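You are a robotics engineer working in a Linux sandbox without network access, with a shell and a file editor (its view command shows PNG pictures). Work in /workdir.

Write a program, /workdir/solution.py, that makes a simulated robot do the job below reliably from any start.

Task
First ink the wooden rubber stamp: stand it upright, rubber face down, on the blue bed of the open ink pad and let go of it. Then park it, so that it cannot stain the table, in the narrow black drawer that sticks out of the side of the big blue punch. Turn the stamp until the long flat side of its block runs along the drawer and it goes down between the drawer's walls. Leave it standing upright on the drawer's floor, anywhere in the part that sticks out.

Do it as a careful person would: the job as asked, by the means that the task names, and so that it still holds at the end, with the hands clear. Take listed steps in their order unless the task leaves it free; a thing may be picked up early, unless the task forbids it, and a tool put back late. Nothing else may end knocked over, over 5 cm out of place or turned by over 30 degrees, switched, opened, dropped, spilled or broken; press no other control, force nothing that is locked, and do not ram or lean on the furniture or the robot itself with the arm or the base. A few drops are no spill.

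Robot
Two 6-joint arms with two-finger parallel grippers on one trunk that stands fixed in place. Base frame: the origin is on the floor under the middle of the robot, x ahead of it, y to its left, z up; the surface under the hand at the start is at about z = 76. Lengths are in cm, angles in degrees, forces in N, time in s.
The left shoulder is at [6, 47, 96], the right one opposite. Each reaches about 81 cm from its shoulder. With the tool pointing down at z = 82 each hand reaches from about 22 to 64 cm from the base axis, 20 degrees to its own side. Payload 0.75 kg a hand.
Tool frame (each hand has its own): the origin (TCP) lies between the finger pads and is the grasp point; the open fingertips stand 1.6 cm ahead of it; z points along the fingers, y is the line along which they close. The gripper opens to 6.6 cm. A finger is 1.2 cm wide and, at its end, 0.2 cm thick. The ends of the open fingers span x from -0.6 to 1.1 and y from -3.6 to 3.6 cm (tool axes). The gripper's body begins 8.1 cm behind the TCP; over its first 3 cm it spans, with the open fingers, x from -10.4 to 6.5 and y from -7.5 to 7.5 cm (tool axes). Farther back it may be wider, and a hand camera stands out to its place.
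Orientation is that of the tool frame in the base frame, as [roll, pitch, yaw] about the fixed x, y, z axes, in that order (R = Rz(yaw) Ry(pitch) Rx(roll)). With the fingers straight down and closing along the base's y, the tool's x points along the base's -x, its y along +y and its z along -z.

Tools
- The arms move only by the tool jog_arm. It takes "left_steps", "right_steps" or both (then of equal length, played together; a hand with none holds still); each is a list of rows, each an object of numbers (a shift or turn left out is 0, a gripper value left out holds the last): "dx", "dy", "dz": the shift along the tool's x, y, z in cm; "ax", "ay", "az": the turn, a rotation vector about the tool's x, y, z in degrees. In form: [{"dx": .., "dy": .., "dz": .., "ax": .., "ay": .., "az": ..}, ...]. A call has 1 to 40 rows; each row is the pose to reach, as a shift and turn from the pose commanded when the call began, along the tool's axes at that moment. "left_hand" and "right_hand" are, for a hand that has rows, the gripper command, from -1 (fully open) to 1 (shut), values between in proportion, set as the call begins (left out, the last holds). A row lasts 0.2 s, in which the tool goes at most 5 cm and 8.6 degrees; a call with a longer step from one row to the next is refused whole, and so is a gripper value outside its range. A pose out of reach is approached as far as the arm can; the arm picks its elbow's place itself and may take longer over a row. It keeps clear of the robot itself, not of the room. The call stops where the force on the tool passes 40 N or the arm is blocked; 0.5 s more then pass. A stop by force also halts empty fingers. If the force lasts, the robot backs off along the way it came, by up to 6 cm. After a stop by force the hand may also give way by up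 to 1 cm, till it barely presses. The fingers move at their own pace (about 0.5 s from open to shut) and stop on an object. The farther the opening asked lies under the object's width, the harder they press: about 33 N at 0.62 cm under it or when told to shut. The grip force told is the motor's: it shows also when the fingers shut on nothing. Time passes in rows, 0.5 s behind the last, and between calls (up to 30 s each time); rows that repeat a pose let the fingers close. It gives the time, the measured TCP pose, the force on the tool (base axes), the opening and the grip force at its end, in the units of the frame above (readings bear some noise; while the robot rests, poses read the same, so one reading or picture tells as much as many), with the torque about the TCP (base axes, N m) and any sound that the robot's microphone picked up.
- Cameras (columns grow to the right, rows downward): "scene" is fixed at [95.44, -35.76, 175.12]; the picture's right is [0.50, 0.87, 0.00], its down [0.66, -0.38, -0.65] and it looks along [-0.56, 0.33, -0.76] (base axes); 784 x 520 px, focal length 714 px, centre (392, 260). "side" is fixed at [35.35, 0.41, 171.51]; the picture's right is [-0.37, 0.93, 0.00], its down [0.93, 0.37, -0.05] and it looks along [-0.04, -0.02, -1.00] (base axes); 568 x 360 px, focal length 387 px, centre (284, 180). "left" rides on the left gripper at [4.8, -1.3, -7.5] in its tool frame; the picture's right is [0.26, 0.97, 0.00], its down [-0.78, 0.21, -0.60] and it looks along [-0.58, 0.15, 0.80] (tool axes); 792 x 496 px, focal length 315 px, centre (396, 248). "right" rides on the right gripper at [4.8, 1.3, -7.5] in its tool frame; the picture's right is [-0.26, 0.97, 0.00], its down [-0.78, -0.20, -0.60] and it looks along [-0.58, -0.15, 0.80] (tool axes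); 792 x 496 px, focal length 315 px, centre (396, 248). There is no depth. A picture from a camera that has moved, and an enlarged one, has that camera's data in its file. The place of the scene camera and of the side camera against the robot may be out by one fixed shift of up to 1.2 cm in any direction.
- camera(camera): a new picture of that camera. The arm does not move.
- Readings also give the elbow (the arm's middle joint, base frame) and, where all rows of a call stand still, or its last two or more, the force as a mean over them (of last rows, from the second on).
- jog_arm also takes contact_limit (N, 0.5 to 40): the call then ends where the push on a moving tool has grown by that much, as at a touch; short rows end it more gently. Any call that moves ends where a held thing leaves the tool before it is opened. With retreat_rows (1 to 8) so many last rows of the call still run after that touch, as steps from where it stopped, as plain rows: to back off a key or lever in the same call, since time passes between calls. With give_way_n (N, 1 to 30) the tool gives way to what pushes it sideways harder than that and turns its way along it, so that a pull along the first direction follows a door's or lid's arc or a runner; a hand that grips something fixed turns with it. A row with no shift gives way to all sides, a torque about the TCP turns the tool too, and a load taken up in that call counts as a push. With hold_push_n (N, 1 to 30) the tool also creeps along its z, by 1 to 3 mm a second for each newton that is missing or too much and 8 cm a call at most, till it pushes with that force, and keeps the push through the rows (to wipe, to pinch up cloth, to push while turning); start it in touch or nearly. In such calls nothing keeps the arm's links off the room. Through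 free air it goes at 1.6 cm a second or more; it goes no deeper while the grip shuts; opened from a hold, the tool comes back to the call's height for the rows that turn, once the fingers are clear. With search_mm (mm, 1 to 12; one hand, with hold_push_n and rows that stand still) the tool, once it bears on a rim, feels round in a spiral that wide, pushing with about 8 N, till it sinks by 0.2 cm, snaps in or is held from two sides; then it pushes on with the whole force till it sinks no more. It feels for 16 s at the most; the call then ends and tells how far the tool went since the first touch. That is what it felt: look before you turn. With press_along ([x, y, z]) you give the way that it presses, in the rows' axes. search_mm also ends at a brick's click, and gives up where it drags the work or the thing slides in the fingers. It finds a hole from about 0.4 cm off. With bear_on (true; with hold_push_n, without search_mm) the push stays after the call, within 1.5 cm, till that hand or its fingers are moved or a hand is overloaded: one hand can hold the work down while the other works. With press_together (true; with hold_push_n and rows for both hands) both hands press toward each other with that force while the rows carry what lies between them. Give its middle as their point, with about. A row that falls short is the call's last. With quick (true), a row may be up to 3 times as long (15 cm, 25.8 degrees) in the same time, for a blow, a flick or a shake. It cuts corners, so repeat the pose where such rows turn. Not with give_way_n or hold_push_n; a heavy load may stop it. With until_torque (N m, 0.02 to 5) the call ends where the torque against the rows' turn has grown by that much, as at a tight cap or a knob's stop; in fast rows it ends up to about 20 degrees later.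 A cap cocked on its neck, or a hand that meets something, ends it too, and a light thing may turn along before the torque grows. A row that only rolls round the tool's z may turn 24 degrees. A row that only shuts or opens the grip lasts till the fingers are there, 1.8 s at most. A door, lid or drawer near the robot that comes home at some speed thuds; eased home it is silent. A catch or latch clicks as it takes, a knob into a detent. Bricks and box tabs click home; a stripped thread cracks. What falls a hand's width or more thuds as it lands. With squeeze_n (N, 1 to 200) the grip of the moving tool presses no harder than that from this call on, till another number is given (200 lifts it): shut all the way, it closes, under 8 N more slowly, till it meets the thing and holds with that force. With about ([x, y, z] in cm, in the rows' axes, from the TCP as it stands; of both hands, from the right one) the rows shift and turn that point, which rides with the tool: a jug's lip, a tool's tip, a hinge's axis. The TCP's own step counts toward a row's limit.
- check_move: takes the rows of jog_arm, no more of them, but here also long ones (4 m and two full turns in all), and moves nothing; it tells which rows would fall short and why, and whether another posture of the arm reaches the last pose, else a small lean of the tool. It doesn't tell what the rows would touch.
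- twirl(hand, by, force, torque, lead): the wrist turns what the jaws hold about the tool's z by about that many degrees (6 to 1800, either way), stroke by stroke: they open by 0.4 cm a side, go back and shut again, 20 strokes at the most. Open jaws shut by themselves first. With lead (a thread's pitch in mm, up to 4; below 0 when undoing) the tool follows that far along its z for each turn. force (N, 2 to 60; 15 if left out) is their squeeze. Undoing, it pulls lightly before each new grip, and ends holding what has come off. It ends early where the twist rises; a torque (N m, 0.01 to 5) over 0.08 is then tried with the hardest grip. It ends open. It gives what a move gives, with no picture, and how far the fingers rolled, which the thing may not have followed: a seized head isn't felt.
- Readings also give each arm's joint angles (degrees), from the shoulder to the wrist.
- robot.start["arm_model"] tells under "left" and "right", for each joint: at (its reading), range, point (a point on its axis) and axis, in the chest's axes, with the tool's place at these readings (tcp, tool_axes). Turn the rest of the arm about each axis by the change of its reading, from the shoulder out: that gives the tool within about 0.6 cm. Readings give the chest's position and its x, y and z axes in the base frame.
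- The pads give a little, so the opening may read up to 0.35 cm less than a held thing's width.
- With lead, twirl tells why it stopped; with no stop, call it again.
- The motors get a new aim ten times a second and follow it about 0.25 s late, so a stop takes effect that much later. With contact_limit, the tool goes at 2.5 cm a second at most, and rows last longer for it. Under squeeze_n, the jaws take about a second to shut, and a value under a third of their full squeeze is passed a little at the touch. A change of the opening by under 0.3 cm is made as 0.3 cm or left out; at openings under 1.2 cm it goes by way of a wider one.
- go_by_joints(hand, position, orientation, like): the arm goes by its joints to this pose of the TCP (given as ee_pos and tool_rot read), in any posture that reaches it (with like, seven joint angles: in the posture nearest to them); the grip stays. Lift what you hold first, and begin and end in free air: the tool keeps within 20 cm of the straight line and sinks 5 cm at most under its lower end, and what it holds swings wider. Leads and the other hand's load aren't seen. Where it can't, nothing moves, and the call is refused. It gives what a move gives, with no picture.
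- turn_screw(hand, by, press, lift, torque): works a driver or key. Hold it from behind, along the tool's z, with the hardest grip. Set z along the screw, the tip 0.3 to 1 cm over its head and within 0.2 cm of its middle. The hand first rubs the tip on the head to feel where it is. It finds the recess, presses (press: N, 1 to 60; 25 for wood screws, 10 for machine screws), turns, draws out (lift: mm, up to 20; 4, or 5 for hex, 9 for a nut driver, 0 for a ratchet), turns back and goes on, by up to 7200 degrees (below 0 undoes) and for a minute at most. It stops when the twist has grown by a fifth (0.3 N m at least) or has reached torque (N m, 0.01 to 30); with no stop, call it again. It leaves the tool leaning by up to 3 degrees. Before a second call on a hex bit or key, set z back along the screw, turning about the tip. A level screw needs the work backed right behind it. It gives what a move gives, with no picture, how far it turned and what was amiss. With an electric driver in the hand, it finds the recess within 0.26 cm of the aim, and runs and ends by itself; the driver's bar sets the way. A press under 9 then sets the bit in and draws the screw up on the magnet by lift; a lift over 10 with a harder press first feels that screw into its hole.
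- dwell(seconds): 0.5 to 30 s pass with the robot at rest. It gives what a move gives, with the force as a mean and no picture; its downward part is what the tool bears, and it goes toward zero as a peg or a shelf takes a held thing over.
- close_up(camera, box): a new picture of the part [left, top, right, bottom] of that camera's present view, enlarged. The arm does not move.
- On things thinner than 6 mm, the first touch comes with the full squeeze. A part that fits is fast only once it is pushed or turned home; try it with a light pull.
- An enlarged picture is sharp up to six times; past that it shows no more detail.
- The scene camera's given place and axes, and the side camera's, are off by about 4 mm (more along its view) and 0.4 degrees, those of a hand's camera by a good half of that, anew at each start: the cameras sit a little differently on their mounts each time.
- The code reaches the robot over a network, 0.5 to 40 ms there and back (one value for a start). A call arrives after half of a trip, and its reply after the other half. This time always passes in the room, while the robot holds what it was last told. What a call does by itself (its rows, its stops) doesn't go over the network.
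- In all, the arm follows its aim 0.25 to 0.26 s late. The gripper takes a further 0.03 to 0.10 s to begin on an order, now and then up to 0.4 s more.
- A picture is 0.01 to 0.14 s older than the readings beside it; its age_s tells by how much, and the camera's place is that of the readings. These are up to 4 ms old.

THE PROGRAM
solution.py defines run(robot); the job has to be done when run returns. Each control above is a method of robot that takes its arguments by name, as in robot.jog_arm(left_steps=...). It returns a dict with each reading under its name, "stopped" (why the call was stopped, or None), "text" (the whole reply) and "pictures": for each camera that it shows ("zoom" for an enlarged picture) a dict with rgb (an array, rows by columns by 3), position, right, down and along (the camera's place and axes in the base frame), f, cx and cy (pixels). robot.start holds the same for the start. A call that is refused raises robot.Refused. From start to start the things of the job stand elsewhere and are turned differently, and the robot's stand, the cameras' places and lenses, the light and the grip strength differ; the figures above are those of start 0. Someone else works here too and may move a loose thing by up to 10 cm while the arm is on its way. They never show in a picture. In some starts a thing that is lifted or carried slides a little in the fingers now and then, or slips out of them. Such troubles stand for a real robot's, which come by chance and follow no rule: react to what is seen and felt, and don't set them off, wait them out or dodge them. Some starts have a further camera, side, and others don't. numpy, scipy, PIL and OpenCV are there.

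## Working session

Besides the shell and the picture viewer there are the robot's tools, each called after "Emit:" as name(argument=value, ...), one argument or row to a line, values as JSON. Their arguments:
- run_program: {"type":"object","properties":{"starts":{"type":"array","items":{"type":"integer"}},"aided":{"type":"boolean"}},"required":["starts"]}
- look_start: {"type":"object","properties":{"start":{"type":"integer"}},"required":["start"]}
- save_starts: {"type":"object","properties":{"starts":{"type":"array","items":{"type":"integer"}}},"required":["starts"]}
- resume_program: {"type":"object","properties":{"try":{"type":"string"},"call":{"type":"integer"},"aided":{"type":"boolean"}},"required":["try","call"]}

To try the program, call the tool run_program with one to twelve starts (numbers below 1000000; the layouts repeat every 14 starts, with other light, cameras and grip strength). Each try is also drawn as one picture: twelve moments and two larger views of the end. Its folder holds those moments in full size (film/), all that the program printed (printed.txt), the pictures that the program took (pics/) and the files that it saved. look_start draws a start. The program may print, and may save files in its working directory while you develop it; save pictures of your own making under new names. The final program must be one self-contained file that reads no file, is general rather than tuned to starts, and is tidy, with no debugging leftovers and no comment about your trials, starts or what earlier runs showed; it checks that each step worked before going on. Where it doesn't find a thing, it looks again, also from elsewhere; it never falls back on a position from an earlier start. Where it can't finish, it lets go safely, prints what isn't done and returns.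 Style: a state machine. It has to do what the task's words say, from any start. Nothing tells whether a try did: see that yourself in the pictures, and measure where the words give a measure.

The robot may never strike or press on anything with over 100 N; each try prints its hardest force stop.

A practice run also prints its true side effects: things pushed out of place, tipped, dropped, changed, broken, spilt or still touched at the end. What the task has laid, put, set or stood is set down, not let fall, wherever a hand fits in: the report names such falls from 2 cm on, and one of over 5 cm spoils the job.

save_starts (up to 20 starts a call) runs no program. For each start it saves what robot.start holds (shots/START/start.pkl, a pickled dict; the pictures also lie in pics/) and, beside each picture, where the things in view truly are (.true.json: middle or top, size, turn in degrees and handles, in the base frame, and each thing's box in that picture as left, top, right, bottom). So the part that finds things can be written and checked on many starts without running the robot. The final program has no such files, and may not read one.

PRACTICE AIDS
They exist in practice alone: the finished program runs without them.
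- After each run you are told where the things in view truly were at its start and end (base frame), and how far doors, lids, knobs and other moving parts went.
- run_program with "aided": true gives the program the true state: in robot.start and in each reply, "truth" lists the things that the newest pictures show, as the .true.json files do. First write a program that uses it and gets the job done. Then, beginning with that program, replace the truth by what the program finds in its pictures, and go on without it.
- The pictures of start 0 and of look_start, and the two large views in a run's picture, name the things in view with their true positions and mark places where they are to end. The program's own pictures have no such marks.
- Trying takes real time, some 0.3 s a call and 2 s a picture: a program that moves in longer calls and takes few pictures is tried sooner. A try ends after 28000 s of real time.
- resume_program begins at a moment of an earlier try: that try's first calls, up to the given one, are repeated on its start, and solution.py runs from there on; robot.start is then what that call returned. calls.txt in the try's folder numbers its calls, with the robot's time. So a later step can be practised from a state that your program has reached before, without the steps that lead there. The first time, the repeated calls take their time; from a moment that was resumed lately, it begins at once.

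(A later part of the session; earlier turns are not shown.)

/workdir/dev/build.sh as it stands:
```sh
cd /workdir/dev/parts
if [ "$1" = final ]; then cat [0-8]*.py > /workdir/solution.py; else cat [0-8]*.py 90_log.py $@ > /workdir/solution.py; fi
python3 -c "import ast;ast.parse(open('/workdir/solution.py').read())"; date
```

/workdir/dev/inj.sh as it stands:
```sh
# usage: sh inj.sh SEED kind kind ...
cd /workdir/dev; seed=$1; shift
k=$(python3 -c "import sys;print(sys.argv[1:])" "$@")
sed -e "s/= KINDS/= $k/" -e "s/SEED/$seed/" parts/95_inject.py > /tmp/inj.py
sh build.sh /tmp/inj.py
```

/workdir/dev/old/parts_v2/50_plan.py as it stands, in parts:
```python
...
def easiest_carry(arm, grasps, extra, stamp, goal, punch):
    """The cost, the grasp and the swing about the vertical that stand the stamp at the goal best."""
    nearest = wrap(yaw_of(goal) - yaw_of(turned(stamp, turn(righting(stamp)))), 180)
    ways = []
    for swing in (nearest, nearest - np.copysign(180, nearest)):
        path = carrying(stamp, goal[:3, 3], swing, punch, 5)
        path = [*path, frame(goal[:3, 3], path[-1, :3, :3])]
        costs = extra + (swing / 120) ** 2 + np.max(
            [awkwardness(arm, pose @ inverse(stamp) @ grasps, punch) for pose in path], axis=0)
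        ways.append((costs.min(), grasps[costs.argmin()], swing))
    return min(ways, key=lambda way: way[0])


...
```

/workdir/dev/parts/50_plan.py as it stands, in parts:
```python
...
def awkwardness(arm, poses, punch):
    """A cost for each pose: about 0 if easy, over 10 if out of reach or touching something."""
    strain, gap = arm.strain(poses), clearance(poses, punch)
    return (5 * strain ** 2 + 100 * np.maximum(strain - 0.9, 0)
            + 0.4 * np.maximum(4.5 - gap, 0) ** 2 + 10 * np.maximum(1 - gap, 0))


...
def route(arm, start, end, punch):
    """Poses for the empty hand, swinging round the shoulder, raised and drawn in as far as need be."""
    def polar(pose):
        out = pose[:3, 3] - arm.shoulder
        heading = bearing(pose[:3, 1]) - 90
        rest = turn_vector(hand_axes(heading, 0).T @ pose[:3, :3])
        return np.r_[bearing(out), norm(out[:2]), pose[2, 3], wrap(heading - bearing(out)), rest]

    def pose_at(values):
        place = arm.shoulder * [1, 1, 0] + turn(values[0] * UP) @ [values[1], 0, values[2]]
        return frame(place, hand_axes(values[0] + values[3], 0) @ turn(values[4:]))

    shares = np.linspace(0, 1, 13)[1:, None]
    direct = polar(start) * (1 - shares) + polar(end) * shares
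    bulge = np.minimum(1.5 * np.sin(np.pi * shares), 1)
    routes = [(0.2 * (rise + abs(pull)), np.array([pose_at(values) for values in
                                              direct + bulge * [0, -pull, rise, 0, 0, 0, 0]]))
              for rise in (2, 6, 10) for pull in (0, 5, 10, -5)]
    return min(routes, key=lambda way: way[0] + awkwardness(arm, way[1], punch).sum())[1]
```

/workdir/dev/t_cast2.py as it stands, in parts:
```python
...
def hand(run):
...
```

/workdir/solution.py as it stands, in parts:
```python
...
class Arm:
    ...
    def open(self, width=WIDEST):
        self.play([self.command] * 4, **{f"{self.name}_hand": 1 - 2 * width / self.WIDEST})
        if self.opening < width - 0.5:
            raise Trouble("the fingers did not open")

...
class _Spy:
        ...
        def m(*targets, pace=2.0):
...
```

```bash
cd /workdir/dev; cat parts/55_places.py parts/60_job.py parts/90_log.py parts/95_inject.py
```

```text
# ---------------------------------------------------------------------------
# Places where the stamp is stood. A place's pose is the pose that the stamp is to have there.
# ---------------------------------------------------------------------------

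class Place:
    """A bare spot, for standing the stamp between two grasps."""

    name = "table"
    hover = 2.6                  # the stamp is aligned this high over the place
    extent = (50.0, 50.0, 50.0)  # how far from the place the corners of the stamp's face may be
    leeway = 90.0                # how far its block may be turned from the place's long side
    landmarks = np.zeros((1, 3))
    lookouts = np.zeros((1, 3))  # where the carried stamp may hang while the hand looks at the place

    def __init__(self, pose=None):
        self.pose, self.lost = pose, pose is None
        self.doubt, self.used_lookouts = None, []

    def found_at(self, pose, height):
        self.pose, self.lost = laid_flat(pose, height), False

    def expect(self):
        """Take the pose as only roughly known."""
        self.doubt = np.array([1.4, 1.4, 0.7, 1.8, 1.8, 3.5])

    def see(self, view):
        """Refine the pose from a hand's view; returns whether the place was there."""
        return True

    def may_be_unseen(self, view):
        """Whether the place can still be where it was, though this view did not bear it out."""
        return True

    def bears(self, stamp):
        local = inverse(self.pose) @ stamp
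        return (is_upright(local) and abs(wrap(yaw_of(local), 180)) <= self.leeway
                and np.all(np.abs(carry(local, FACE)) < self.extent))


class Bed(Place):
    name = "ink pad"
    extent = (5.0, 3.1, 1.2)
    landmarks = BED_SHAPE.filling
    lookouts = grid(range(-6, 7, 2), range(-6, 7, 2), [0])

    def find(self, view):
        fit = find_bed(view, 0.6)
        if fit:
            self.found_at(fit.pose, TABLE + BED_HEIGHT)

    def see(self, view):
        fit = follow(view, ink(view), [BED_SHAPE], self.pose, self.doubt, 0.45)
        if fit:
            self.found_at(fit.pose, fit.pose[2, 3])
            self.doubt = np.hypot(fit.doubt, [0.3, 0.3, 0.2, 0.7, 0.7, 1.0])
        return bool(fit)

    def may_be_unseen(self, view):
        return view.shows(view.project(carry(self.pose, self.landmarks))).mean() < 0.08


class Drawer(Place):
    name = "drawer"
    hover = 3.8
    extent = (5.8, 3.3, 1.2)
    leeway = 12.0
    spot = np.array([6.4, 0.0, 1.8])  # in the punch's axes
    landmarks = DRAWER_EDGES.mean(axis=1) - spot
    lookouts = grid([0], range(-8, 9), [0])

    def __init__(self):
        super().__init__()
        self.sightings = []

    @property
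    def punch(self):
        return None if self.pose is None else self.pose @ frame(-self.spot)

    def find(self, view):
        """A plain sighting will do by itself, a dim one only if another camera has had it too."""
        for punch, rating in punch_sightings(view):
            pose = punch @ frame(self.spot)
            self.sightings.append((view.camera, pose))
            witnesses = {camera for camera, seen in self.sightings
                         if np.all(np.abs(step_between(seen, pose)) < [4, 4, 4, 10, 10, 10])}
            if rating > 0.66 or len(witnesses) > 1:
                self.found_at(pose, TABLE + self.spot[2])
                return

    def see(self, view):
        starts = self.doubt[0] * grid((-0.8, 0.8), range(-2, 3), [0])
        fits = [fit_drawer(view, self.punch @ frame(start), self.doubt) for start in starts]
        punch, rating, count = max(fits, key=evidence)
        # Each further visit follows a new sighting from afar, so a dimmer picture will do.
        if rating < max(0.53 - 0.03 * len(self.used_lookouts), 0.41) or count < 15:
            return False
        pose = punch @ frame(self.spot)
        self.found_at(pose, pose[2, 3])
        self.doubt = np.array([0.6, 0.6, 0.4, 1.5, 1.5, 2.0])
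        return True


# ---------------------------------------------------------------------------
# The job, as a state machine: each state does one step and returns the next state.
# ---------------------------------------------------------------------------

MOST_SETBACKS, MOST_ALIKE = 20, 8

# Where a hand may look round from: its bearing inward from the shoulder, its reach, its lean.
VANTAGES = ((50, 36, 15), (25, 36, -5), (25, 25, -12), (0, 36, 15))


class Job:
    def __init__(self, robot):
        self.rig = Rig(robot)
        self.failures = (Trouble, robot.Refused)
        self.bed, self.drawer = Bed(), Drawer()
        self.stamp = None              # its pose when last seen on its own
        self.arm = None                # the working arm
        self.takes = []                # the grasps chosen since the stamp was last set down well
        self.held = None               # the stamp's pose in that hand
        self.goal = self.spare = None  # where the stamp is bound for, and where it last stood
        self.inked = self.parked = False
        self.setbacks = []
        self.retries = 0               # since the fingers last shut or opened on the stamp

    def run(self):
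        state = self.survey
        while state:
            try:
                state = state()
            except self.failures as trouble:
                self.setbacks.append(str(trouble))
                state = self.recover
            alike = max(map(self.setbacks.count, self.setbacks), default=0)
            if state and (len(self.setbacks) > MOST_SETBACKS or alike > MOST_ALIKE):
                state = self.give_up

    # --- the states of the job ---

    def survey(self):
        """Find whatever is not known, looking from more and more places."""
        places = [self.drawer] if self.inked else [self.bed, self.drawer]
        for view in self.views():
            if self.stamp is None:
                self.stamp = self.spot_stamp(view)
            for place in places:
                if place.lost:
                    place.find(view)
            missing = [place.name for place in places if place.lost]
            if self.stamp is not None and not missing:
                return self.choose
        raise Trouble("could not find the " + " or the ".join(missing or ["stamp"]))

    def choose(self):
        """Choose arm and grasp. A fallen stamp may first have to be stood up somewhere else."""
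        if is_upright(self.stamp) or not self.spare:
            self.spare = Place(laid_flat(self.stamp, lowest_of(self.stamp)))
        goals = [(self.drawer if self.inked else self.bed, 0)]
        if not is_upright(self.stamp):
            goals += [(self.bed, 4)] * (self.inked and not self.bed.lost)
            goals += [(Place(level(self.spare.pose[:3, 3], yaw)), 10) for yaw in range(0, 180, 45)]
        ways = [(*easiest_grasp(arm, self.stamp, goal.pose, self.drawer.punch, self.takes), arm, goal, detour)
                for arm in self.rig.arms for goal, detour in goals]
        cost, take, self.arm, self.goal, _ = min(ways, key=lambda way: way[0] + way[-1])
        if cost > TOO_AWKWARD:
            raise Trouble("no grasp brings the stamp to its place")
        self.takes.append(take)
        return self.approach

    def approach(self):
        """Bring the hand near, high enough to pass over the stamp even if it is wrongly thought to lie."""
        self.park_arms(but=self.arm)
        self.travel(self.arm, raised(backed_off(self.takes[-1], STAND_OFF), 3.5 * has_fallen(self.stamp)))
        self.arm.open()
        return self.close_in

    def close_in(self):
        """Bring the pads to the knob, looking again after each move."""
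        arm, axes = self.arm, self.takes[-1][:3, :3]
        for distance, leeway, near_enough in ((3.8, 3.5, 0), (0, 1.8, 0), (0, 1, 0.35), (0, 1, 0.45), (0, 1, 0.6)):
            expected = self.stamp
            self.see_stamp()
            change = inverse(expected) @ self.stamp
            if norm(carry(change, KNOB) - KNOB) > leeway or tilt_of(change) > 20 or abs(change[0, 0]) < 0.9:
                self.setbacks.append("the stamp was not where it had been seen")
                arm.move(backed_off(grasp_pose(expected, axes), STAND_OFF))
                return self.choose
            target = backed_off(grasp_pose(self.stamp, axes), distance)
            if norm(target[:3, 3] - arm.pose[:3, 3]) < near_enough:
                return self.swing_up if has_fallen(self.stamp) else self.grasp
            if distance == 0 and has_fallen(self.stamp):
                arm.open(arm.NARROW)
            arm.settle(target, 0.2, 0.25)
        raise Trouble("the fingers did not get to the knob")

    def swing_up(self):
        """Raise a fallen stamp loosely by its knob, so that the block swings in under it."""
        arm, hanging = self.arm, swung_up(self.stamp)
        shift = carry(hanging, KNOB) - carry(self.stamp, KNOB)
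        arm.shut(squeeze=1 + 0.7 * (self.retries % 3), rows=20)
        held = inverse(shifted(arm.pose, shift)) @ hanging
        arm.move(shifted(arm.command, shift * [0.3, 0.3, 0.6]), shifted(arm.command, shift), pace=0.3)
        self.stamp = arm.pose @ held
        return self.grasp

    def grasp(self):
        held = inverse(self.arm.pose) @ self.stamp
        self.arm.shut()
        self.see_held(held)
        self.retries = 0
        return self.transfer

    def transfer(self):
        """Lift the stamp, turn it and carry it until the hand camera has the goal in view."""
        arm, punch = self.arm, self.drawer.punch
        view = self.see_held(self.held)
        stamp = arm.pose @ self.held
        costs = carry_costs(arm, arm.pose, stamp, self.goal.pose, punch)
        swing = min(costs, key=costs.get)
        if costs[swing] > 1.5 * TOO_AWKWARD:
            self.setbacks.append(f"the {self.goal.name} was out of reach with that grasp")
            return self.put_back
        lookout = best_lookout(arm, view, self.held, self.goal, swing, punch)
        path = eased(arm, carrying(stamp, lookout, swing, punch, 9) @ inverse(self.held), punch)
        arm.settle(path[0], 1.0, 0.8)
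        self.check_grip()
        arm.move(*path[1:], pace=1.5)
        self.goal.used_lookouts.append(lookout)
        self.goal.expect()
        return self.align

    def align(self):
        """Hang the stamp upright over the goal with its block lengthwise."""
        confirmed = False
        for _ in range(6):
            view = self.see_held(self.held)
            confirmed = self.goal.see(view) or (confirmed and self.goal.may_be_unseen(view))
            if not confirmed:
                return self.seek_goal
            target = raised(self.landing(), self.goal.hover)
            miss = step_between(self.arm.pose, target)
            if norm(miss[:2]) < 0.6 and abs(miss[2]) < 1 and norm(miss[3:]) < 4:
                return self.lower
            self.arm.settle(target, 0.35, 0.6)
        raise Trouble(f"the stamp did not come to hang over the {self.goal.name}")

    def lower(self):
        self.arm.sink(self.landing())
        self.see_held(self.held)
        self.stamp = self.arm.pose @ self.held
        if not self.goal.bears(self.stamp):
            raise Trouble(f"the stamp did not go down flat at the {self.goal.name}")
        return self.release

    def release(self):
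        self.let_go()
        return self.check

    def check(self):
        """See whether the stamp, now on its own, stands where it should."""
        self.goal.expect()
        view = self.see_stamp()
        if not ((self.goal.see(view) or self.goal.may_be_unseen(view)) and self.goal.bears(self.stamp)):
            raise Trouble(f"the stamp did not stand well at the {self.goal.name}")
        self.takes = []
        self.inked = self.inked or self.goal is self.bed
        self.parked = self.goal is self.drawer
        return self.withdraw if self.parked else self.choose

    def withdraw(self):
        """Take the hands away and make sure that the stamp has stayed."""
        self.park_arms()
        for camera in self.rig.fixed_cameras:
            fit = find_stamp(self.rig.look(camera), 0.6, self.stamp[2, 3])
            if fit and norm(carry(fit.pose, WAIST) - carry(self.stamp, WAIST)) > 7:
                self.parked = False
                raise Trouble("the stamp did not stay in the drawer")
        return None

    # --- the states after a setback ---

    def seek_goal(self):
        """The goal is not under the hand: look for it from here, then with the hand out of the way."""
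        self.setbacks.append(f"the {self.goal.name} was not where it had been seen")
        self.goal.lost = True
        for view in self.views_with_load():
            self.goal.find(view)
            if not self.goal.lost:
                return self.transfer
        return self.put_back

    def put_back(self):
        """Stand the stamp where it last stood, to begin afresh."""
        if self.retries <= 5:
            self.hover_at_spare()
        self.set_down_here()
        self.let_go()
        self.stamp, self.goal.lost = None, True
        return self.survey

    def recover(self):
        """Go on with the stamp if the hand still has it, else clear the hand and look for it."""
        self.retries += 1
        if self.parked:
            return self.withdraw
        if self.holding():
            return self.transfer if self.retries <= 3 else self.put_back
        if self.arm:
            self.let_go()
        self.stamp = None
        return self.survey

    def give_up(self):
        """Set down what is held, take the hands away and say what is left to do."""
        steps = [self.hover_at_spare, self.set_down_here] if self.holding() else []
        for step in steps + [self.let_go] * bool(self.arm) + [self.park_arms]:
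            for _ in range(3):
                try:
                    step()
                    break
                except self.failures as trouble:
                    print(f"While stopping: {trouble}.")
        undone = ("the hands may not be clear" if self.parked else
                  "the stamp is not parked in the drawer" if self.inked else
                  "the stamp is neither inked nor parked in the drawer")
        print(f"Not done: {undone} ({self.setbacks[-1]}).")
        return None

    # --- looking ---

    def views(self):
        """Pictures of the table from the fixed cameras and the hands; a retry begins further on."""
        if not self.setbacks:
            yield from map(self.rig.look, self.rig.fixed_cameras)
        sources = [self.views_past_arms(camera) for camera in self.rig.fixed_cameras]
        sources += [self.view_from_hand(arm, *vantage) for vantage in VANTAGES for arm in self.rig.arms]
        first = max(self.retries - 1, 0) % len(sources)
        for source in sources[first:] + sources[:first]:
            yield from source

    def views_past_arms(self, camera):
        self.park_arms()
        view = self.rig.look(camera)
        yield view
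        for middle in ((0.5, 0.5), (0.3, 0.3), (0.7, 0.3), (0.3, 0.7), (0.7, 0.7)):
            yield self.rig.look_closer(view, middle * view.size, 0.6)

    def view_from_hand(self, arm, inward, reach, lean):
        self.park_arms(but=arm)
        heading = -np.sign(arm.shoulder[1]) * inward
        self.travel(arm, frame(arm.shoulder + turn(heading * UP) @ [reach, 0, 4], hand_axes(heading, lean)))
        yield arm.look()

    def views_with_load(self):
        for moved in (False, True):
            if moved:
                self.hover_at_spare()
            yield self.see_held(self.held)
            yield from map(self.rig.look, self.rig.fixed_cameras)

    def spot_stamp(self, view):
        """The stamp's pose, or None. Unless it plainly stands, an enlargement decides."""
        fit = find_stamp(view, 0.7)
        if fit and is_upright(fit.pose):
            return fit.pose
        for outline in stamp_outlines(view, TABLE):
            share = 14 * view.scale(view.on_level(outline.middle, TABLE)) / view.size[1]
            fit = find_stamp(self.rig.look_closer(view, outline.middle, share), 0.35)
            if fit:
                return raised(fit.pose, max(TABLE - lowest_of(fit.pose), 0))
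        return None

    def see_stamp(self):
        """Update the free stamp's pose; returns the hand's view, with the stamp and its shadow hidden."""
        view = self.arm.look()
        fit = find_stamp_again(view, self.stamp)
        if not fit:
            raise Trouble("the hand camera did not show the stamp")
        self.stamp = self.arm.level_by(view, fit.pose)
        view.hidden |= pixels_near(view, STAMP_SHAPE, self.stamp, 0.7)
        return view

    def see_held(self, expected):
        """Update how the stamp sits in the fingers; returns the view, with the stamp hidden."""
        self.check_grip()
        view = self.arm.look()
        fit = find_held_stamp(view, self.arm.pose, expected)
        if not fit:
            raise Trouble("the stamp could not be made out in the fingers")
        self.held = inverse(self.arm.pose) @ fit.pose
        view.hidden |= pixels_near(view, STAMP_SHAPE, fit.pose, 0.35)
        return view

    # --- moving ---

    def holding(self):
        return self.held is not None and self.arm.grips()

    def check_grip(self):
        if not self.arm.grips():
            raise Trouble("the stamp is not in the fingers")

    def landing(self):
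        """The tool pose that stands the held stamp at the goal."""
        yaw, goal = yaw_of(self.arm.pose @ self.held), self.goal.pose
        return level(goal[:3, 3], yaw + wrap(yaw_of(goal) - yaw, 180)) @ inverse(self.held)

    def travel(self, arm, end):
        arm.move(*route(arm, arm.command, end, self.drawer.punch), pace=4)

    def park_arms(self, but=None):
        for arm in self.rig.arms:
            rest = frame(arm.shoulder + [25, 0, 4], hand_axes(0, 0))
            if arm is not but and np.any(np.abs(arm.pose[:3, 3] - rest[:3, 3] + [6, 0, 0]) > [9, 5, 11]):
                self.travel(arm, rest)

    def hover_at_spare(self):
        """Carry the stamp over the spare place, turned whichever way is easiest, if that is within reach."""
        arm, punch, ways = self.arm, self.drawer.punch, []
        for swing in range(-120, 121, 20):
            path = carrying(arm.pose @ self.held, self.spare.pose[:3, 3], swing, punch, 9)
            path = eased(arm, path @ inverse(self.held), punch)
            ways.append((abs(swing) / 60 + awkwardness(arm, path[2:], punch).max(), path))
        cost, path = min(ways, key=lambda way: way[0])
        if cost < 1.5 * TOO_AWKWARD:
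            arm.move(*path, pace=1.5)

    def set_down_here(self):
        arm = self.arm
        arm.sink(raised(arm.pose, min(self.spare.pose[2, 3], TABLE + 1) - lowest_of(arm.pose @ self.held)))

    def let_go(self):
        """Open the fingers and draw them straight back."""
        arm = self.arm
        if arm.opening < arm.NARROW - 0.5:
            arm.open()
        if self.held is not None:
            self.held, self.retries = None, 0
        if arm.pose[2, 3] < TABLE + 13:
            arm.move(backed_off(arm.command, STAND_OFF), pace=1.0)


def run(robot):
    Job(robot).run()


# practice-only logger
import pickle as _pickle, traceback as _tb, io as _io, sys as _sys, functools as _ft
np.set_printoptions(precision=2, suppress=True, linewidth=220)
_run = run
_LOG = []; _NOTES = []; _JOB = []
def _p(P): return None if P is None else '%s y%.0f t%.1f' % (P[:3, 3], yaw_of(P), tilt_of(P))
class _Spy:
    def __init__(s, robot): s._r = robot; s.start = robot.start; s.Refused = robot.Refused; _LOG.append(('start', {}, robot.start))
    def __getattr__(s, n):
        def f(**k):
            r = getattr(s._r, n)(**k); _LOG.append((n, k, r)); i = len(_LOG) - 1
            if r.get('stopped') or r.get('sound'): print('   #%d' % i, n, 'STOPPED', r.get('stopped'), r.get('sound'))
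            extra = [l for l in r['text'].split('\n') if n == 'jog_arm' and not l.startswith(('left_', 'right_', 'time', 'chest', 'left joints', 'right joints'))]
            if extra: print('   #%d' % i, extra)
            if any(f.name == 'sink' for f in _tb.extract_stack()):
                h = 'left' if 'left_steps' in k else 'right'; print('   #%d sink' % i, r[h + '_ee_pos'], r[h + '_force'])
            t = [t for t in r.get('truth') or [] if t['name'] == 'rubber stamp']
            b = [t for t in r.get('truth') or [] if t['name'] == 'ink pad' and 'top' in t]
            if r['pictures']: print('   #%d' % i, n, k.get('camera'), *(('true', t[0]['centre'], t[0].get('yaw'), t[0].get('tilt')) if t else ()), *(('pad', b[0]['top'], b[0].get('yaw')) if b else ()))
            return r
        return f
def _wrap(owner, name, show):
    g = globals(); f = g[name] if owner is None else getattr(owner, name)
    @_ft.wraps(f)
    def w(*a, **k):
        if show == 'state': print(name.upper())
        try: r = f(*a, **k)
        except Exception as e:
            if show == 'state': print('  TROUBLE', repr(e))
            raise
        if show != 'state': show(r, *a)
        return r
    g.__setitem__(name, w) if owner is None else setattr(owner, name, w)
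def _fit(n):
    def s(r, *a): print('  ', n, r and '%s share %.2f cover %.2f shown %.2f doubt %s' % (_p(r.pose), r.share, r.cover, r.shown, r.doubt))
    return s
for _n in 'survey choose approach close_in swing_up put_back grasp transfer align lower release check withdraw seek_goal recover give_up'.split(): _wrap(Job, _n, 'state')
for _n in 'find_stamp find_bed follow'.split(): _wrap(None, _n, _fit(_n))
_wrap(None, 'drawer_around', lambda r, *a: print('   drawer_around', _p(r[0]), '%.2f' % r[1], r[2]))
_FD = []
_wrap(None, 'fit_drawer', lambda r, *a: _FD.append('%.2f/%d' % r[1:]))
_wrap(Drawer, 'see', lambda r, d, v: print('   drawer', r, _p(d.pose), *_FD[-10:]))
_wrap(None, 'easiest_grasp', lambda r, arm, *a: print('   plan', arm.name, '%.1f' % r[0], 'heading %.0f lean %.0f' % (bearing(r[1][:3, 1]) - 90, 180 - tilt_of(r[1]))))
_wrap(Job, 'see_held', lambda r, j, *a: print('   held', carry(j.held, KNOB), 'axis', j.held[:3, 2], 'open', j.arm.opening))
_wrap(Job, 'see_stamp', lambda r, j, *a: print('   skew', turn_vector(j.arm.skew), 'mount', j.arm.mount))
_wrap(Job, '__init__', lambda r, j, *a: _JOB.append(j))
def _note(r, arm):
    j = _JOB[0]; _NOTES.append(dict(i=len(_LOG) - 1, arm=arm.name, pose=arm.pose, skew=arm.skew, mount=arm.mount, opening=arm.opening, state=[f.name for f in _tb.extract_stack() if f.name in ('close_in', 'grasp', 'transfer', 'align', 'lower', 'check', 'survey', 'seek_goal', 'recover')], stamp=j.stamp, bed=j.bed.pose, punch=j.drawer.punch, held=j.held, bound_for={'ink pad': 'bed'}.get(j.goal and j.goal.name, j.goal and j.goal.name), doubt=j.goal and j.goal.doubt))
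_wrap(Arm, 'look', _note)
def run(robot):
    spy = _Spy(robot); out = _sys.stdout; _sys.stdout = buf = _io.StringIO()
    try: _run(spy); print('END inked', _JOB[0].inked, 'parked', _JOB[0].parked, dict(__import__('collections').Counter(t[:44] for t in _JOB[0].setbacks)))
    except Exception: print(_tb.format_exc())
    finally:
        _sys.stdout = out; open('log.txt', 'w').write(buf.getvalue()); _pickle.dump(_LOG, open('log.pkl', 'wb')); _pickle.dump(_NOTES, open('notes.pkl', 'wb'))
        print('\n'.join(buf.getvalue().strip().split('\n')[-1:])[:400])


# practice-only fault injector
_KINDS = KINDS
_run_logged = run
def _inject(robot):
    import zlib
    rng = np.random.default_rng(zlib.crc32(repr(robot.start['left_ee_pos']).encode() + repr(robot.start['pictures']['scene']['position']).encode()) + SEED)
    kind = _KINDS[rng.integers(len(_KINDS))]; said = [kind]
    def jolt(pose):
        a, r, y = rng.uniform(0, 360), rng.uniform(3, 10), rng.uniform(-25, 25)
        said.append('%.0fcm@%.0f' % (r, a)); print('   INJECT', said)
        return level(pose[:3, 3] + turn(a * UP) @ [r, 0, 0], yaw_of(pose) + y)
    def before(name, nth, action):
        f = getattr(Job, name); n = [0]
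        def g(self):
            n[0] += 1
            if n[0] == nth: action(self)
            return f(self)
        g.__name__ = name; setattr(Job, name, g)
    def drop_in_next_carry(job, tip):
        arm = job.arm; move = arm.move
        def m(*targets, pace=2.0):
            if len(targets) < 5: return move(*targets, pace=pace)
            del arm.move
            k = int(rng.integers(1, len(targets))); said.append('k=%d' % k); print('   INJECT', said)
            move(*targets[:k], pace=pace); here = arm.command
            if tip:
                a = rng.uniform(0, 360); said.append('tip@%.0f' % a)
                best = min((turned(here, turn(turn(b * UP) @ [42, 0, 0])) for b in (a, a + 90, a + 180, a + 270)), key=lambda p: awkwardness(arm, p, job.drawer.punch) + rng.uniform(0, 3))
                move(best)
            arm.open(); move(backed_off(arm.command, 3)); arm.shut(); move(*[raised(t, 3) for t in targets[k:]], pace=pace)
        arm.move = m
    if kind == 'stamp': before('choose', 1, lambda j: setattr(j, 'stamp', jolt(j.stamp)))
    if kind == 'pad': before('choose', 1, lambda j: setattr(j.bed, 'pose', jolt(j.bed.pose)))
    if kind in ('drop1', 'drop2', 'tip1', 'tip2'): before('transfer', int(kind[-1]), lambda j: drop_in_next_carry(j, kind[0] == 't'))
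    if kind == 'blind': before('survey', 1, lambda j: setattr(j.rig, 'fixed_cameras', []))
    if kind == 'noside': before('survey', 1, lambda j: setattr(j.rig, 'fixed_cameras', ['scene']))
    if kind.startswith('quit'):
        def quit_(j):
            j.setbacks += ['x'] * MOST_SETBACKS; raise Trouble('injected')
        before(kind[5:-1], int(kind[-1]), quit_)
    return said
def run(robot):
    said = _inject(robot)
    _run_logged(robot); print(said)
```

```bash
cd /workdir/dev; sh inj.sh 1 quit_align2 quit_align1 quit_lower2 quit_grasp1
```

```text
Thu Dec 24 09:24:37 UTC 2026
```

Emit:
run_program(
  starts=[3,6,9,12],
  aided=true,
)

```text
start 3: the program ran to its end; ended at 27 s after 13 calls; force stops 0; side effects: none; picture: runs/030_start3/film.png
truly, at the start (base frame, cm): rubber stamp middle [39.0, -12.0, 79.9], turned -90.0 degrees; ink pad top [34.0, 2.7, 77.4], turned 89.0 degrees; punch drawer top [54.2, 18.4, 77.8], turned -90.0 degrees; ink pad middle [30.4, 2.8, 76.8], turned 89.0 degrees; sponge middle [31.0, -27.0, 77.6]; punch lever middle [60.0, 31.0, 101.9], turned to -0.0 degrees (shut 0.0, open 62.0); chad drawer middle [54.2, 16.9, 78.2], slid to 12.0 (shut 0.0, open 12.0); upper rubber roller middle [62.0, -18.0, 85.1], turned to -0.0 degrees (shut 0.0, open 360.0); coil punch middle [50.0, 31.0, 81.6], turned -90.0 degrees; lower rubber roller middle [62.0, -18.0, 80.7], turned to -0.0 degrees (shut 0.0, open 360.0)
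truly, at the end (base frame, cm): rubber stamp middle [39.0, -12.0, 79.9], turned -90.0 degrees; ink pad top [34.0, 2.7, 77.4], turned 89.0 degrees; punch drawer top [54.2, 18.4, 77.8], turned -90.0 degrees; sponge middle [31.0, -27.0, 77.6]; punch lever middle [60.0, 31.0, 101.9], turned to -0.0 degrees (shut 0.0, open 62.0); coil punch middle [50.0, 31.0, 81.6], turned -90.0 degrees; shoe box middle [51.3, 72.2, 81.6], turned -93.0 degrees; chad drawer middle [54.2, 16.9, 78.2], slid to 12.0 (shut 0.0, open 12.0); roller switch middle [69.9, -29.0, 87.9], turned to -13.0 degrees (shut -13.0, open 13.0); upper rubber roller middle [62.0, -18.0, 85.1], turned to -0.0 degrees (shut 0.0, open 360.0)
truly, parts that move: punch lever turns from 0 (shut) to 62 (open) degrees: -0 at the start, -0 to -0 on the way, -0 at the end; chad drawer slides from 0 (shut) to 120 (open) mm: 120 at the start, 120 to 120 on the way, 120 at the end; upper rubber roller turns from 0 (shut) to 360 (open) degrees: -0 at the start, -0 to -0 on the way, -0 at the end; lower rubber roller turns from 0 (shut) to 360 (open) degrees: -0 at the start, -0 to -0 on the way, -0 at the end; roller switch turns from -13 (shut) to 13 (open) degrees: -13 at the start, -13 to -13 on the way, -13 at the end
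END inked False parked False {'x': 20, 'injected': 1}
['quit_grasp1']

start 6: the program ran to its end; ended at 84 s after 65 calls; force stops 0; side effects: none; picture: runs/030_start6/film.png
truly, at the start (base frame, cm): rubber stamp middle [22.6, -39.6, 79.9], turned -135.0 degrees; ink pad top [29.3, -22.1, 77.4], turned 147.0 degrees; punch drawer top [54.9, -28.8, 77.8], turned -135.0 degrees; upper rubber roller middle [34.6, -60.1, 85.1], turned to -0.0 degrees (shut 0.0, open 360.0); lower rubber roller middle [34.6, -60.1, 80.7], turned to -0.0 degrees (shut 0.0, open 360.0); coil roller middle [36.1, -61.5, 81.6], turned -135.0 degrees; ink pad middle [27.3, -25.2, 76.8], turned 147.0 degrees; roller switch middle [32.5, -73.5, 87.9], turned to -13.0 degrees (shut -13.0, open 13.0); chad drawer middle [53.8, -29.9, 78.2], slid to 12.0 (shut 0.0, open 12.0)
truly, at the end (base frame, cm): rubber stamp middle [30.3, -22.3, 81.3], turned 46.0 degrees; ink pad top [29.4, -22.0, 77.4], turned 147.0 degrees; punch drawer top [54.9, -28.8, 77.8], turned -135.0 degrees; upper rubber roller middle [34.6, -60.1, 85.1], turned to -0.0 degrees (shut 0.0, open 360.0); lower rubber roller middle [34.6, -60.1, 80.7], turned to -0.0 degrees (shut 0.0, open 360.0); coil roller middle [36.1, -61.5, 81.6], turned -135.0 degrees; roller switch middle [32.5, -73.5, 87.9], turned to -13.0 degrees (shut -13.0, open 13.0); ink pad middle [27.4, -25.0, 76.8], turned 147.0 degrees; chad drawer middle [53.8, -29.9, 78.2], slid to 12.0 (shut 0.0, open 12.0); punch lever middle [67.9, -24.0, 101.9], turned to -0.0 degrees (shut 0.0, open 62.0); glue stick middle [67.9, -59.4, 80.8], turned -135.0 degrees
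truly, parts that move: upper rubber roller turns from 0 (shut) to 360 (open) degrees: -0 at the start, -0 to -0 on the way, -0 at the end; lower rubber roller turns from 0 (shut) to 360 (open) degrees: -0 at the start, -0 to -0 on the way, -0 at the end; roller switch turns from -13 (shut) to 13 (open) degrees: -13 at the start, -13 to -13 on the way, -13 at the end; chad drawer slides from 0 (shut) to 120 (open) mm: 120 at the start, 120 to 120 on the way, 120 at the end; punch lever turns from 0 (shut) to 62 (open) degrees: -0 at the start, -0 to -0 on the way, -0 at the end
END inked True parked False {'x': 20, 'injected': 1}
['quit_lower2']

start 9: the program ran to its end; ended at 44 s after 35 calls; force stops 0; side effects: none; picture: runs/030_start9/film.png
truly, at the start (base frame, cm): rubber stamp middle [39.0, -12.0, 79.9], turned -90.0 degrees; ink pad top [31.9, -0.3, 77.4], turned 51.0 degrees; punch drawer top [54.2, 18.4, 77.8], turned -90.0 degrees; punch lever middle [60.0, 31.0, 101.9], turned to -0.0 degrees (shut 0.0, open 62.0); chad drawer middle [54.2, 16.9, 78.2], slid to 12.0 (shut 0.0, open 12.0); coil punch middle [50.0, 31.0, 81.6], turned -90.0 degrees; sponge middle [31.0, -27.0, 77.6]; ink pad middle [29.1, 2.0, 76.8], turned 51.0 degrees; upper rubber roller middle [62.0, -18.0, 85.1], turned to -0.0 degrees (shut 0.0, open 360.0); lower rubber roller middle [62.0, -18.0, 80.7], turned to -0.0 degrees (shut 0.0, open 360.0); coil roller middle [64.0, -18.0, 81.6], turned -90.0 degrees; roller switch middle [70.0, -29.0, 87.9], turned to -13.0 degrees (shut -13.0, open 13.0)
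truly, at the end (base frame, cm): rubber stamp middle [39.8, -12.0, 79.9], turned -134.0 degrees; ink pad top [31.9, -0.3, 77.4], turned 51.0 degrees; punch drawer top [54.2, 18.4, 77.8], turned -90.0 degrees; sponge middle [31.0, -27.0, 77.6]; punch lever middle [60.0, 31.0, 101.9], turned to -0.0 degrees (shut 0.0, open 62.0); coil punch middle [50.0, 31.0, 81.6], turned -90.0 degrees; binding coil middle [51.5, 70.2, 77.8], turned -93.0 degrees; shoe box middle [51.3, 72.2, 81.6], turned -93.0 degrees; chad drawer middle [54.2, 16.9, 78.2], slid to 12.0 (shut 0.0, open 12.0); roller switch middle [70.0, -29.0, 87.9], turned to -13.0 degrees (shut -13.0, open 13.0); upper rubber roller middle [62.0, -18.0, 85.1], turned to -0.0 degrees (shut 0.0, open 360.0)
truly, parts that move: punch lever turns from 0 (shut) to 62 (open) degrees: -0 at the start, -0 to -0 on the way, -0 at the end; chad drawer slides from 0 (shut) to 120 (open) mm: 120 at the start, 120 to 120 on the way, 120 at the end; upper rubber roller turns from 0 (shut) to 360 (open) degrees: -0 at the start, -0 to -0 on the way, -0 at the end; lower rubber roller turns from 0 (shut) to 360 (open) degrees: -0 at the start, -0 to -0 on the way, -0 at the end; roller switch turns from -13 (shut) to 13 (open) degrees: -13 at the start, -13 to -13 on the way, -13 at the end
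END inked False parked False {'x': 20, 'injected': 1}
['quit_align1']

start 12: the program ran to its end; ended at 49 s after 36 calls; force stops 0; side effects: none; picture: runs/030_start12/film.png
truly, at the start (base frame, cm): rubber stamp middle [39.0, -12.0, 79.9], turned -90.0 degrees; ink pad top [31.6, 4.0, 77.4], turned 176.0 degrees; punch drawer top [54.2, 18.4, 77.8], turned -90.0 degrees; ink pad middle [31.4, 0.4, 76.8], turned 176.0 degrees; sponge middle [31.0, -27.0, 77.6]; chad drawer middle [54.2, 16.9, 78.2], slid to 12.0 (shut 0.0, open 12.0); coil punch middle [50.0, 31.0, 81.6], turned -90.0 degrees; punch lever middle [60.0, 31.0, 101.9], turned to -0.0 degrees (shut 0.0, open 62.0); upper rubber roller middle [62.0, -18.0, 85.1], turned to -0.0 degrees (shut 0.0, open 360.0); lower rubber roller middle [62.0, -18.0, 80.7], turned to -0.0 degrees (shut 0.0, open 360.0); coil roller middle [64.0, -18.0, 81.6], turned -90.0 degrees; roller switch middle [69.9, -29.0, 87.9], turned to -13.0 degrees (shut -13.0, open 13.0)
truly, at the end (base frame, cm): rubber stamp middle [39.4, -11.4, 79.9], turned -2.0 degrees; ink pad top [31.6, 4.0, 77.4], turned 176.0 degrees; punch drawer top [54.2, 18.4, 77.8], turned -90.0 degrees; sponge middle [31.0, -27.0, 77.6]; punch lever middle [60.0, 31.0, 101.9], turned to -0.0 degrees (shut 0.0, open 62.0); coil punch middle [50.0, 31.0, 81.6], turned -90.0 degrees; shoe box middle [51.3, 72.2, 81.6], turned -93.0 degrees; chad drawer middle [54.2, 16.9, 78.2], slid to 12.0 (shut 0.0, open 12.0); roller switch middle [69.9, -29.0, 87.9], turned to -13.0 degrees (shut -13.0, open 13.0); upper rubber roller middle [62.0, -18.0, 85.1], turned to -0.0 degrees (shut 0.0, open 360.0)
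truly, parts that move: chad drawer slides from 0 (shut) to 120 (open) mm: 120 at the start, 120 to 120 on the way, 120 at the end; punch lever turns from 0 (shut) to 62 (open) degrees: -0 at the start, -0 to -0 on the way, -0 at the end; upper rubber roller turns from 0 (shut) to 360 (open) degrees: -0 at the start, -0 to -0 on the way, -0 at the end; lower rubber roller turns from 0 (shut) to 360 (open) degrees: -0 at the start, -0 to -0 on the way, -0 at the end; roller switch turns from -13 (shut) to 13 (open) degrees: -13 at the start, -13 to -13 on the way, -13 at the end
END inked False parked False {'x': 20, 'injected': 1}
['quit_align1']
```

```bash
cd /workdir/dev; for s in 3 6 9 12; do grep -h -E "Not done|While stopping" ../runs/030_start$s/log.txt ../runs/030_start$s/*/log.txt 2>/dev/null; done
cat > parts/00_head.py <<'EOF'
"""Ink the rubber stamp on the pad, then park it in the punch's drawer.

Stamp, pad and drawer are found by fitting their shapes to pictures: roughly with the fixed
cameras, then closely with the camera of the working hand. The stamp is taken by its knob, stood
on the pad's bed and let go, then taken again, turned to run along the drawer and lowered until
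the drawer's floor bears it. Each step is checked by sight or by feel before the next one begins.
The state machine is the class Job, at the end of the file.
"""

EOF
sh build.sh final; cd /workdir; awk 'length>120{print FILENAME": "FNR": "length}' solution.py; python3 -m pyflakes solution.py; python3 -m pycodestyle --max-line-length=120 solution.py | head
python3 - <<'EOF'
import ast,re,collections
src=open('/workdir/solution.py').read(); t=ast.parse(src)
defs=set()
for n in ast.walk(t):
    if isinstance(n,(ast.FunctionDef,ast.ClassDef)): defs.add(n.name)
    if isinstance(n,ast.Name) and isinstance(n.ctx,ast.Store): defs.add(n.id)
    if isinstance(n,ast.Attribute) and isinstance(n.ctx,ast.Store): defs.add(n.attr)
    if isinstance(n,ast.arg): defs.add(n.arg)
    if isinstance(n,ast.alias): defs.add(n.asname or n.name)
loads=set()
for n in ast.walk(t):
    if isinstance(n,ast.Name) and isinstance(n.ctx,ast.Load): loads.add(n.id)
    if isinstance(n,ast.Attribute) and isinstance(n.ctx,ast.Load): loads.add(n.attr)
print('unused',defs-loads)
for f in ast.walk(t):
    if isinstance(f,ast.FunctionDef):
        st={n.id for n in ast.walk(f) if isinstance(n,ast.Name) and isinstance(n.ctx,ast.Store)}|{a.arg for a in f.args.args}
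        ld={n.id for n in ast.walk(f) if isinstance(n,ast.Name) and isinstance(n.ctx,ast.Load)}
        if st-ld-{'_','self'}: print(f.name,st-ld-{'_','self'})
print([m.start() for m in re.finditer(r'\n{4,}',src)], repr(src[-50:]), len(src.split('\n')))
EOF
grep -n "print(" solution.py; grep -n -i -E "trial|start [0-9]|earlier run|layout|debug|truth|open\(\"" solution.py
```

```text
Not done: the stamp is neither inked nor parked in the drawer (injected).
Not done: the stamp is not parked in the drawer (injected).
Not done: the stamp is neither inked nor parked in the drawer (injected).
Not done: the stamp is neither inked nor parked in the drawer (injected).
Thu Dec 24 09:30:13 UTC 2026
unused {'_'}
see {'view'}
may_be_unseen {'view'}
[] ' pace=1.0)\n\n\ndef run(robot):\n    Job(robot).run()\n' 1485
1362:                    print(f"While stopping: {trouble}.")
1366:        print(f"Not done: {undone} ({self.setbacks[-1]}).")
python3.13: No module named pyflakes
python3.13: No module named pycodestyle
```

```bash
cd /workdir/dev; python3 - <<'EOF'
from ed import *
import inspect,ed
print(inspect.getsource(ed))
p='/workdir/dev/parts/50_plan.py'
s=open(p).read()
a='''    routes = [(0.2 * (rise + abs(pull)), np.array([pose_at(values) for values in
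                                              direct + bulge * [0, -pull, rise, 0, 0, 0, 0]]))
              for rise in (2, 6, 10) for pull in (0, 5, 10, -5)]
    return min(routes, key=lambda way: way[0] + awkwardness(arm, way[1], punch).sum())[1]
'''
b='''    ways = []
    for rise, pull in product((2, 6, 10), (0, 5, 10, -5)):
        poses = np.array([pose_at(values) for values in direct + bulge * [0, -pull, rise, 0, 0, 0, 0]])
        ways.append((0.2 * (rise + abs(pull)) + awkwardness(arm, poses, punch).sum(), poses))
    return min(ways, key=lambda way: way[0])[1]
'''
assert a in s
open(p,'w').write(s.replace(a,b))
EOF
sh build.sh final; head -22 ../solution.py; cp -r parts old/parts_v6; cp ../solution.py old/solution_v6.py; md5sum ../solution.py
```

```text
def sub(p,a,b):
    p='/workdir/dev/parts/'+p; s=open(p).read(); assert s.count(a)==1,(p,a,s.count(a)); open(p,'w').write(s.replace(a,b))
def span(p,a,z,b):
    """replace from a up to (not including) z"""
    p='/workdir/dev/parts/'+p; s=open(p).read(); i=s.index(a); j=s.index(z,i+1) if z else len(s); open(p,'w').write(s[:i]+b+s[j:])

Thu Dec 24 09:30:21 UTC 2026
"""Ink the rubber stamp on the pad, then park it in the punch's drawer.

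Stamp, pad and drawer are found by fitting their shapes to pictures: roughly with the fixed
cameras, then closely with the camera of the working hand. The stamp is taken by its knob, stood
on the pad's bed and let go, then taken again, turned to run along the drawer and lowered until
the drawer's floor bears it. Each step is checked by sight or by feel before the next one begins.
The state machine is the class Job, at the end of the file.
"""

from collections import namedtuple
from itertools import product

import cv2
import numpy as np
from scipy import ndimage
from scipy.spatial.transform import Rotation

# ---------------------------------------------------------------------------
# Geometry. Lengths are in cm, angles in degrees, poses are 4 x 4 matrices.
# ---------------------------------------------------------------------------

TABLE = 76.0
d181c278143a2d28d9fd2410f1d8bf1d  ../solution.py
```

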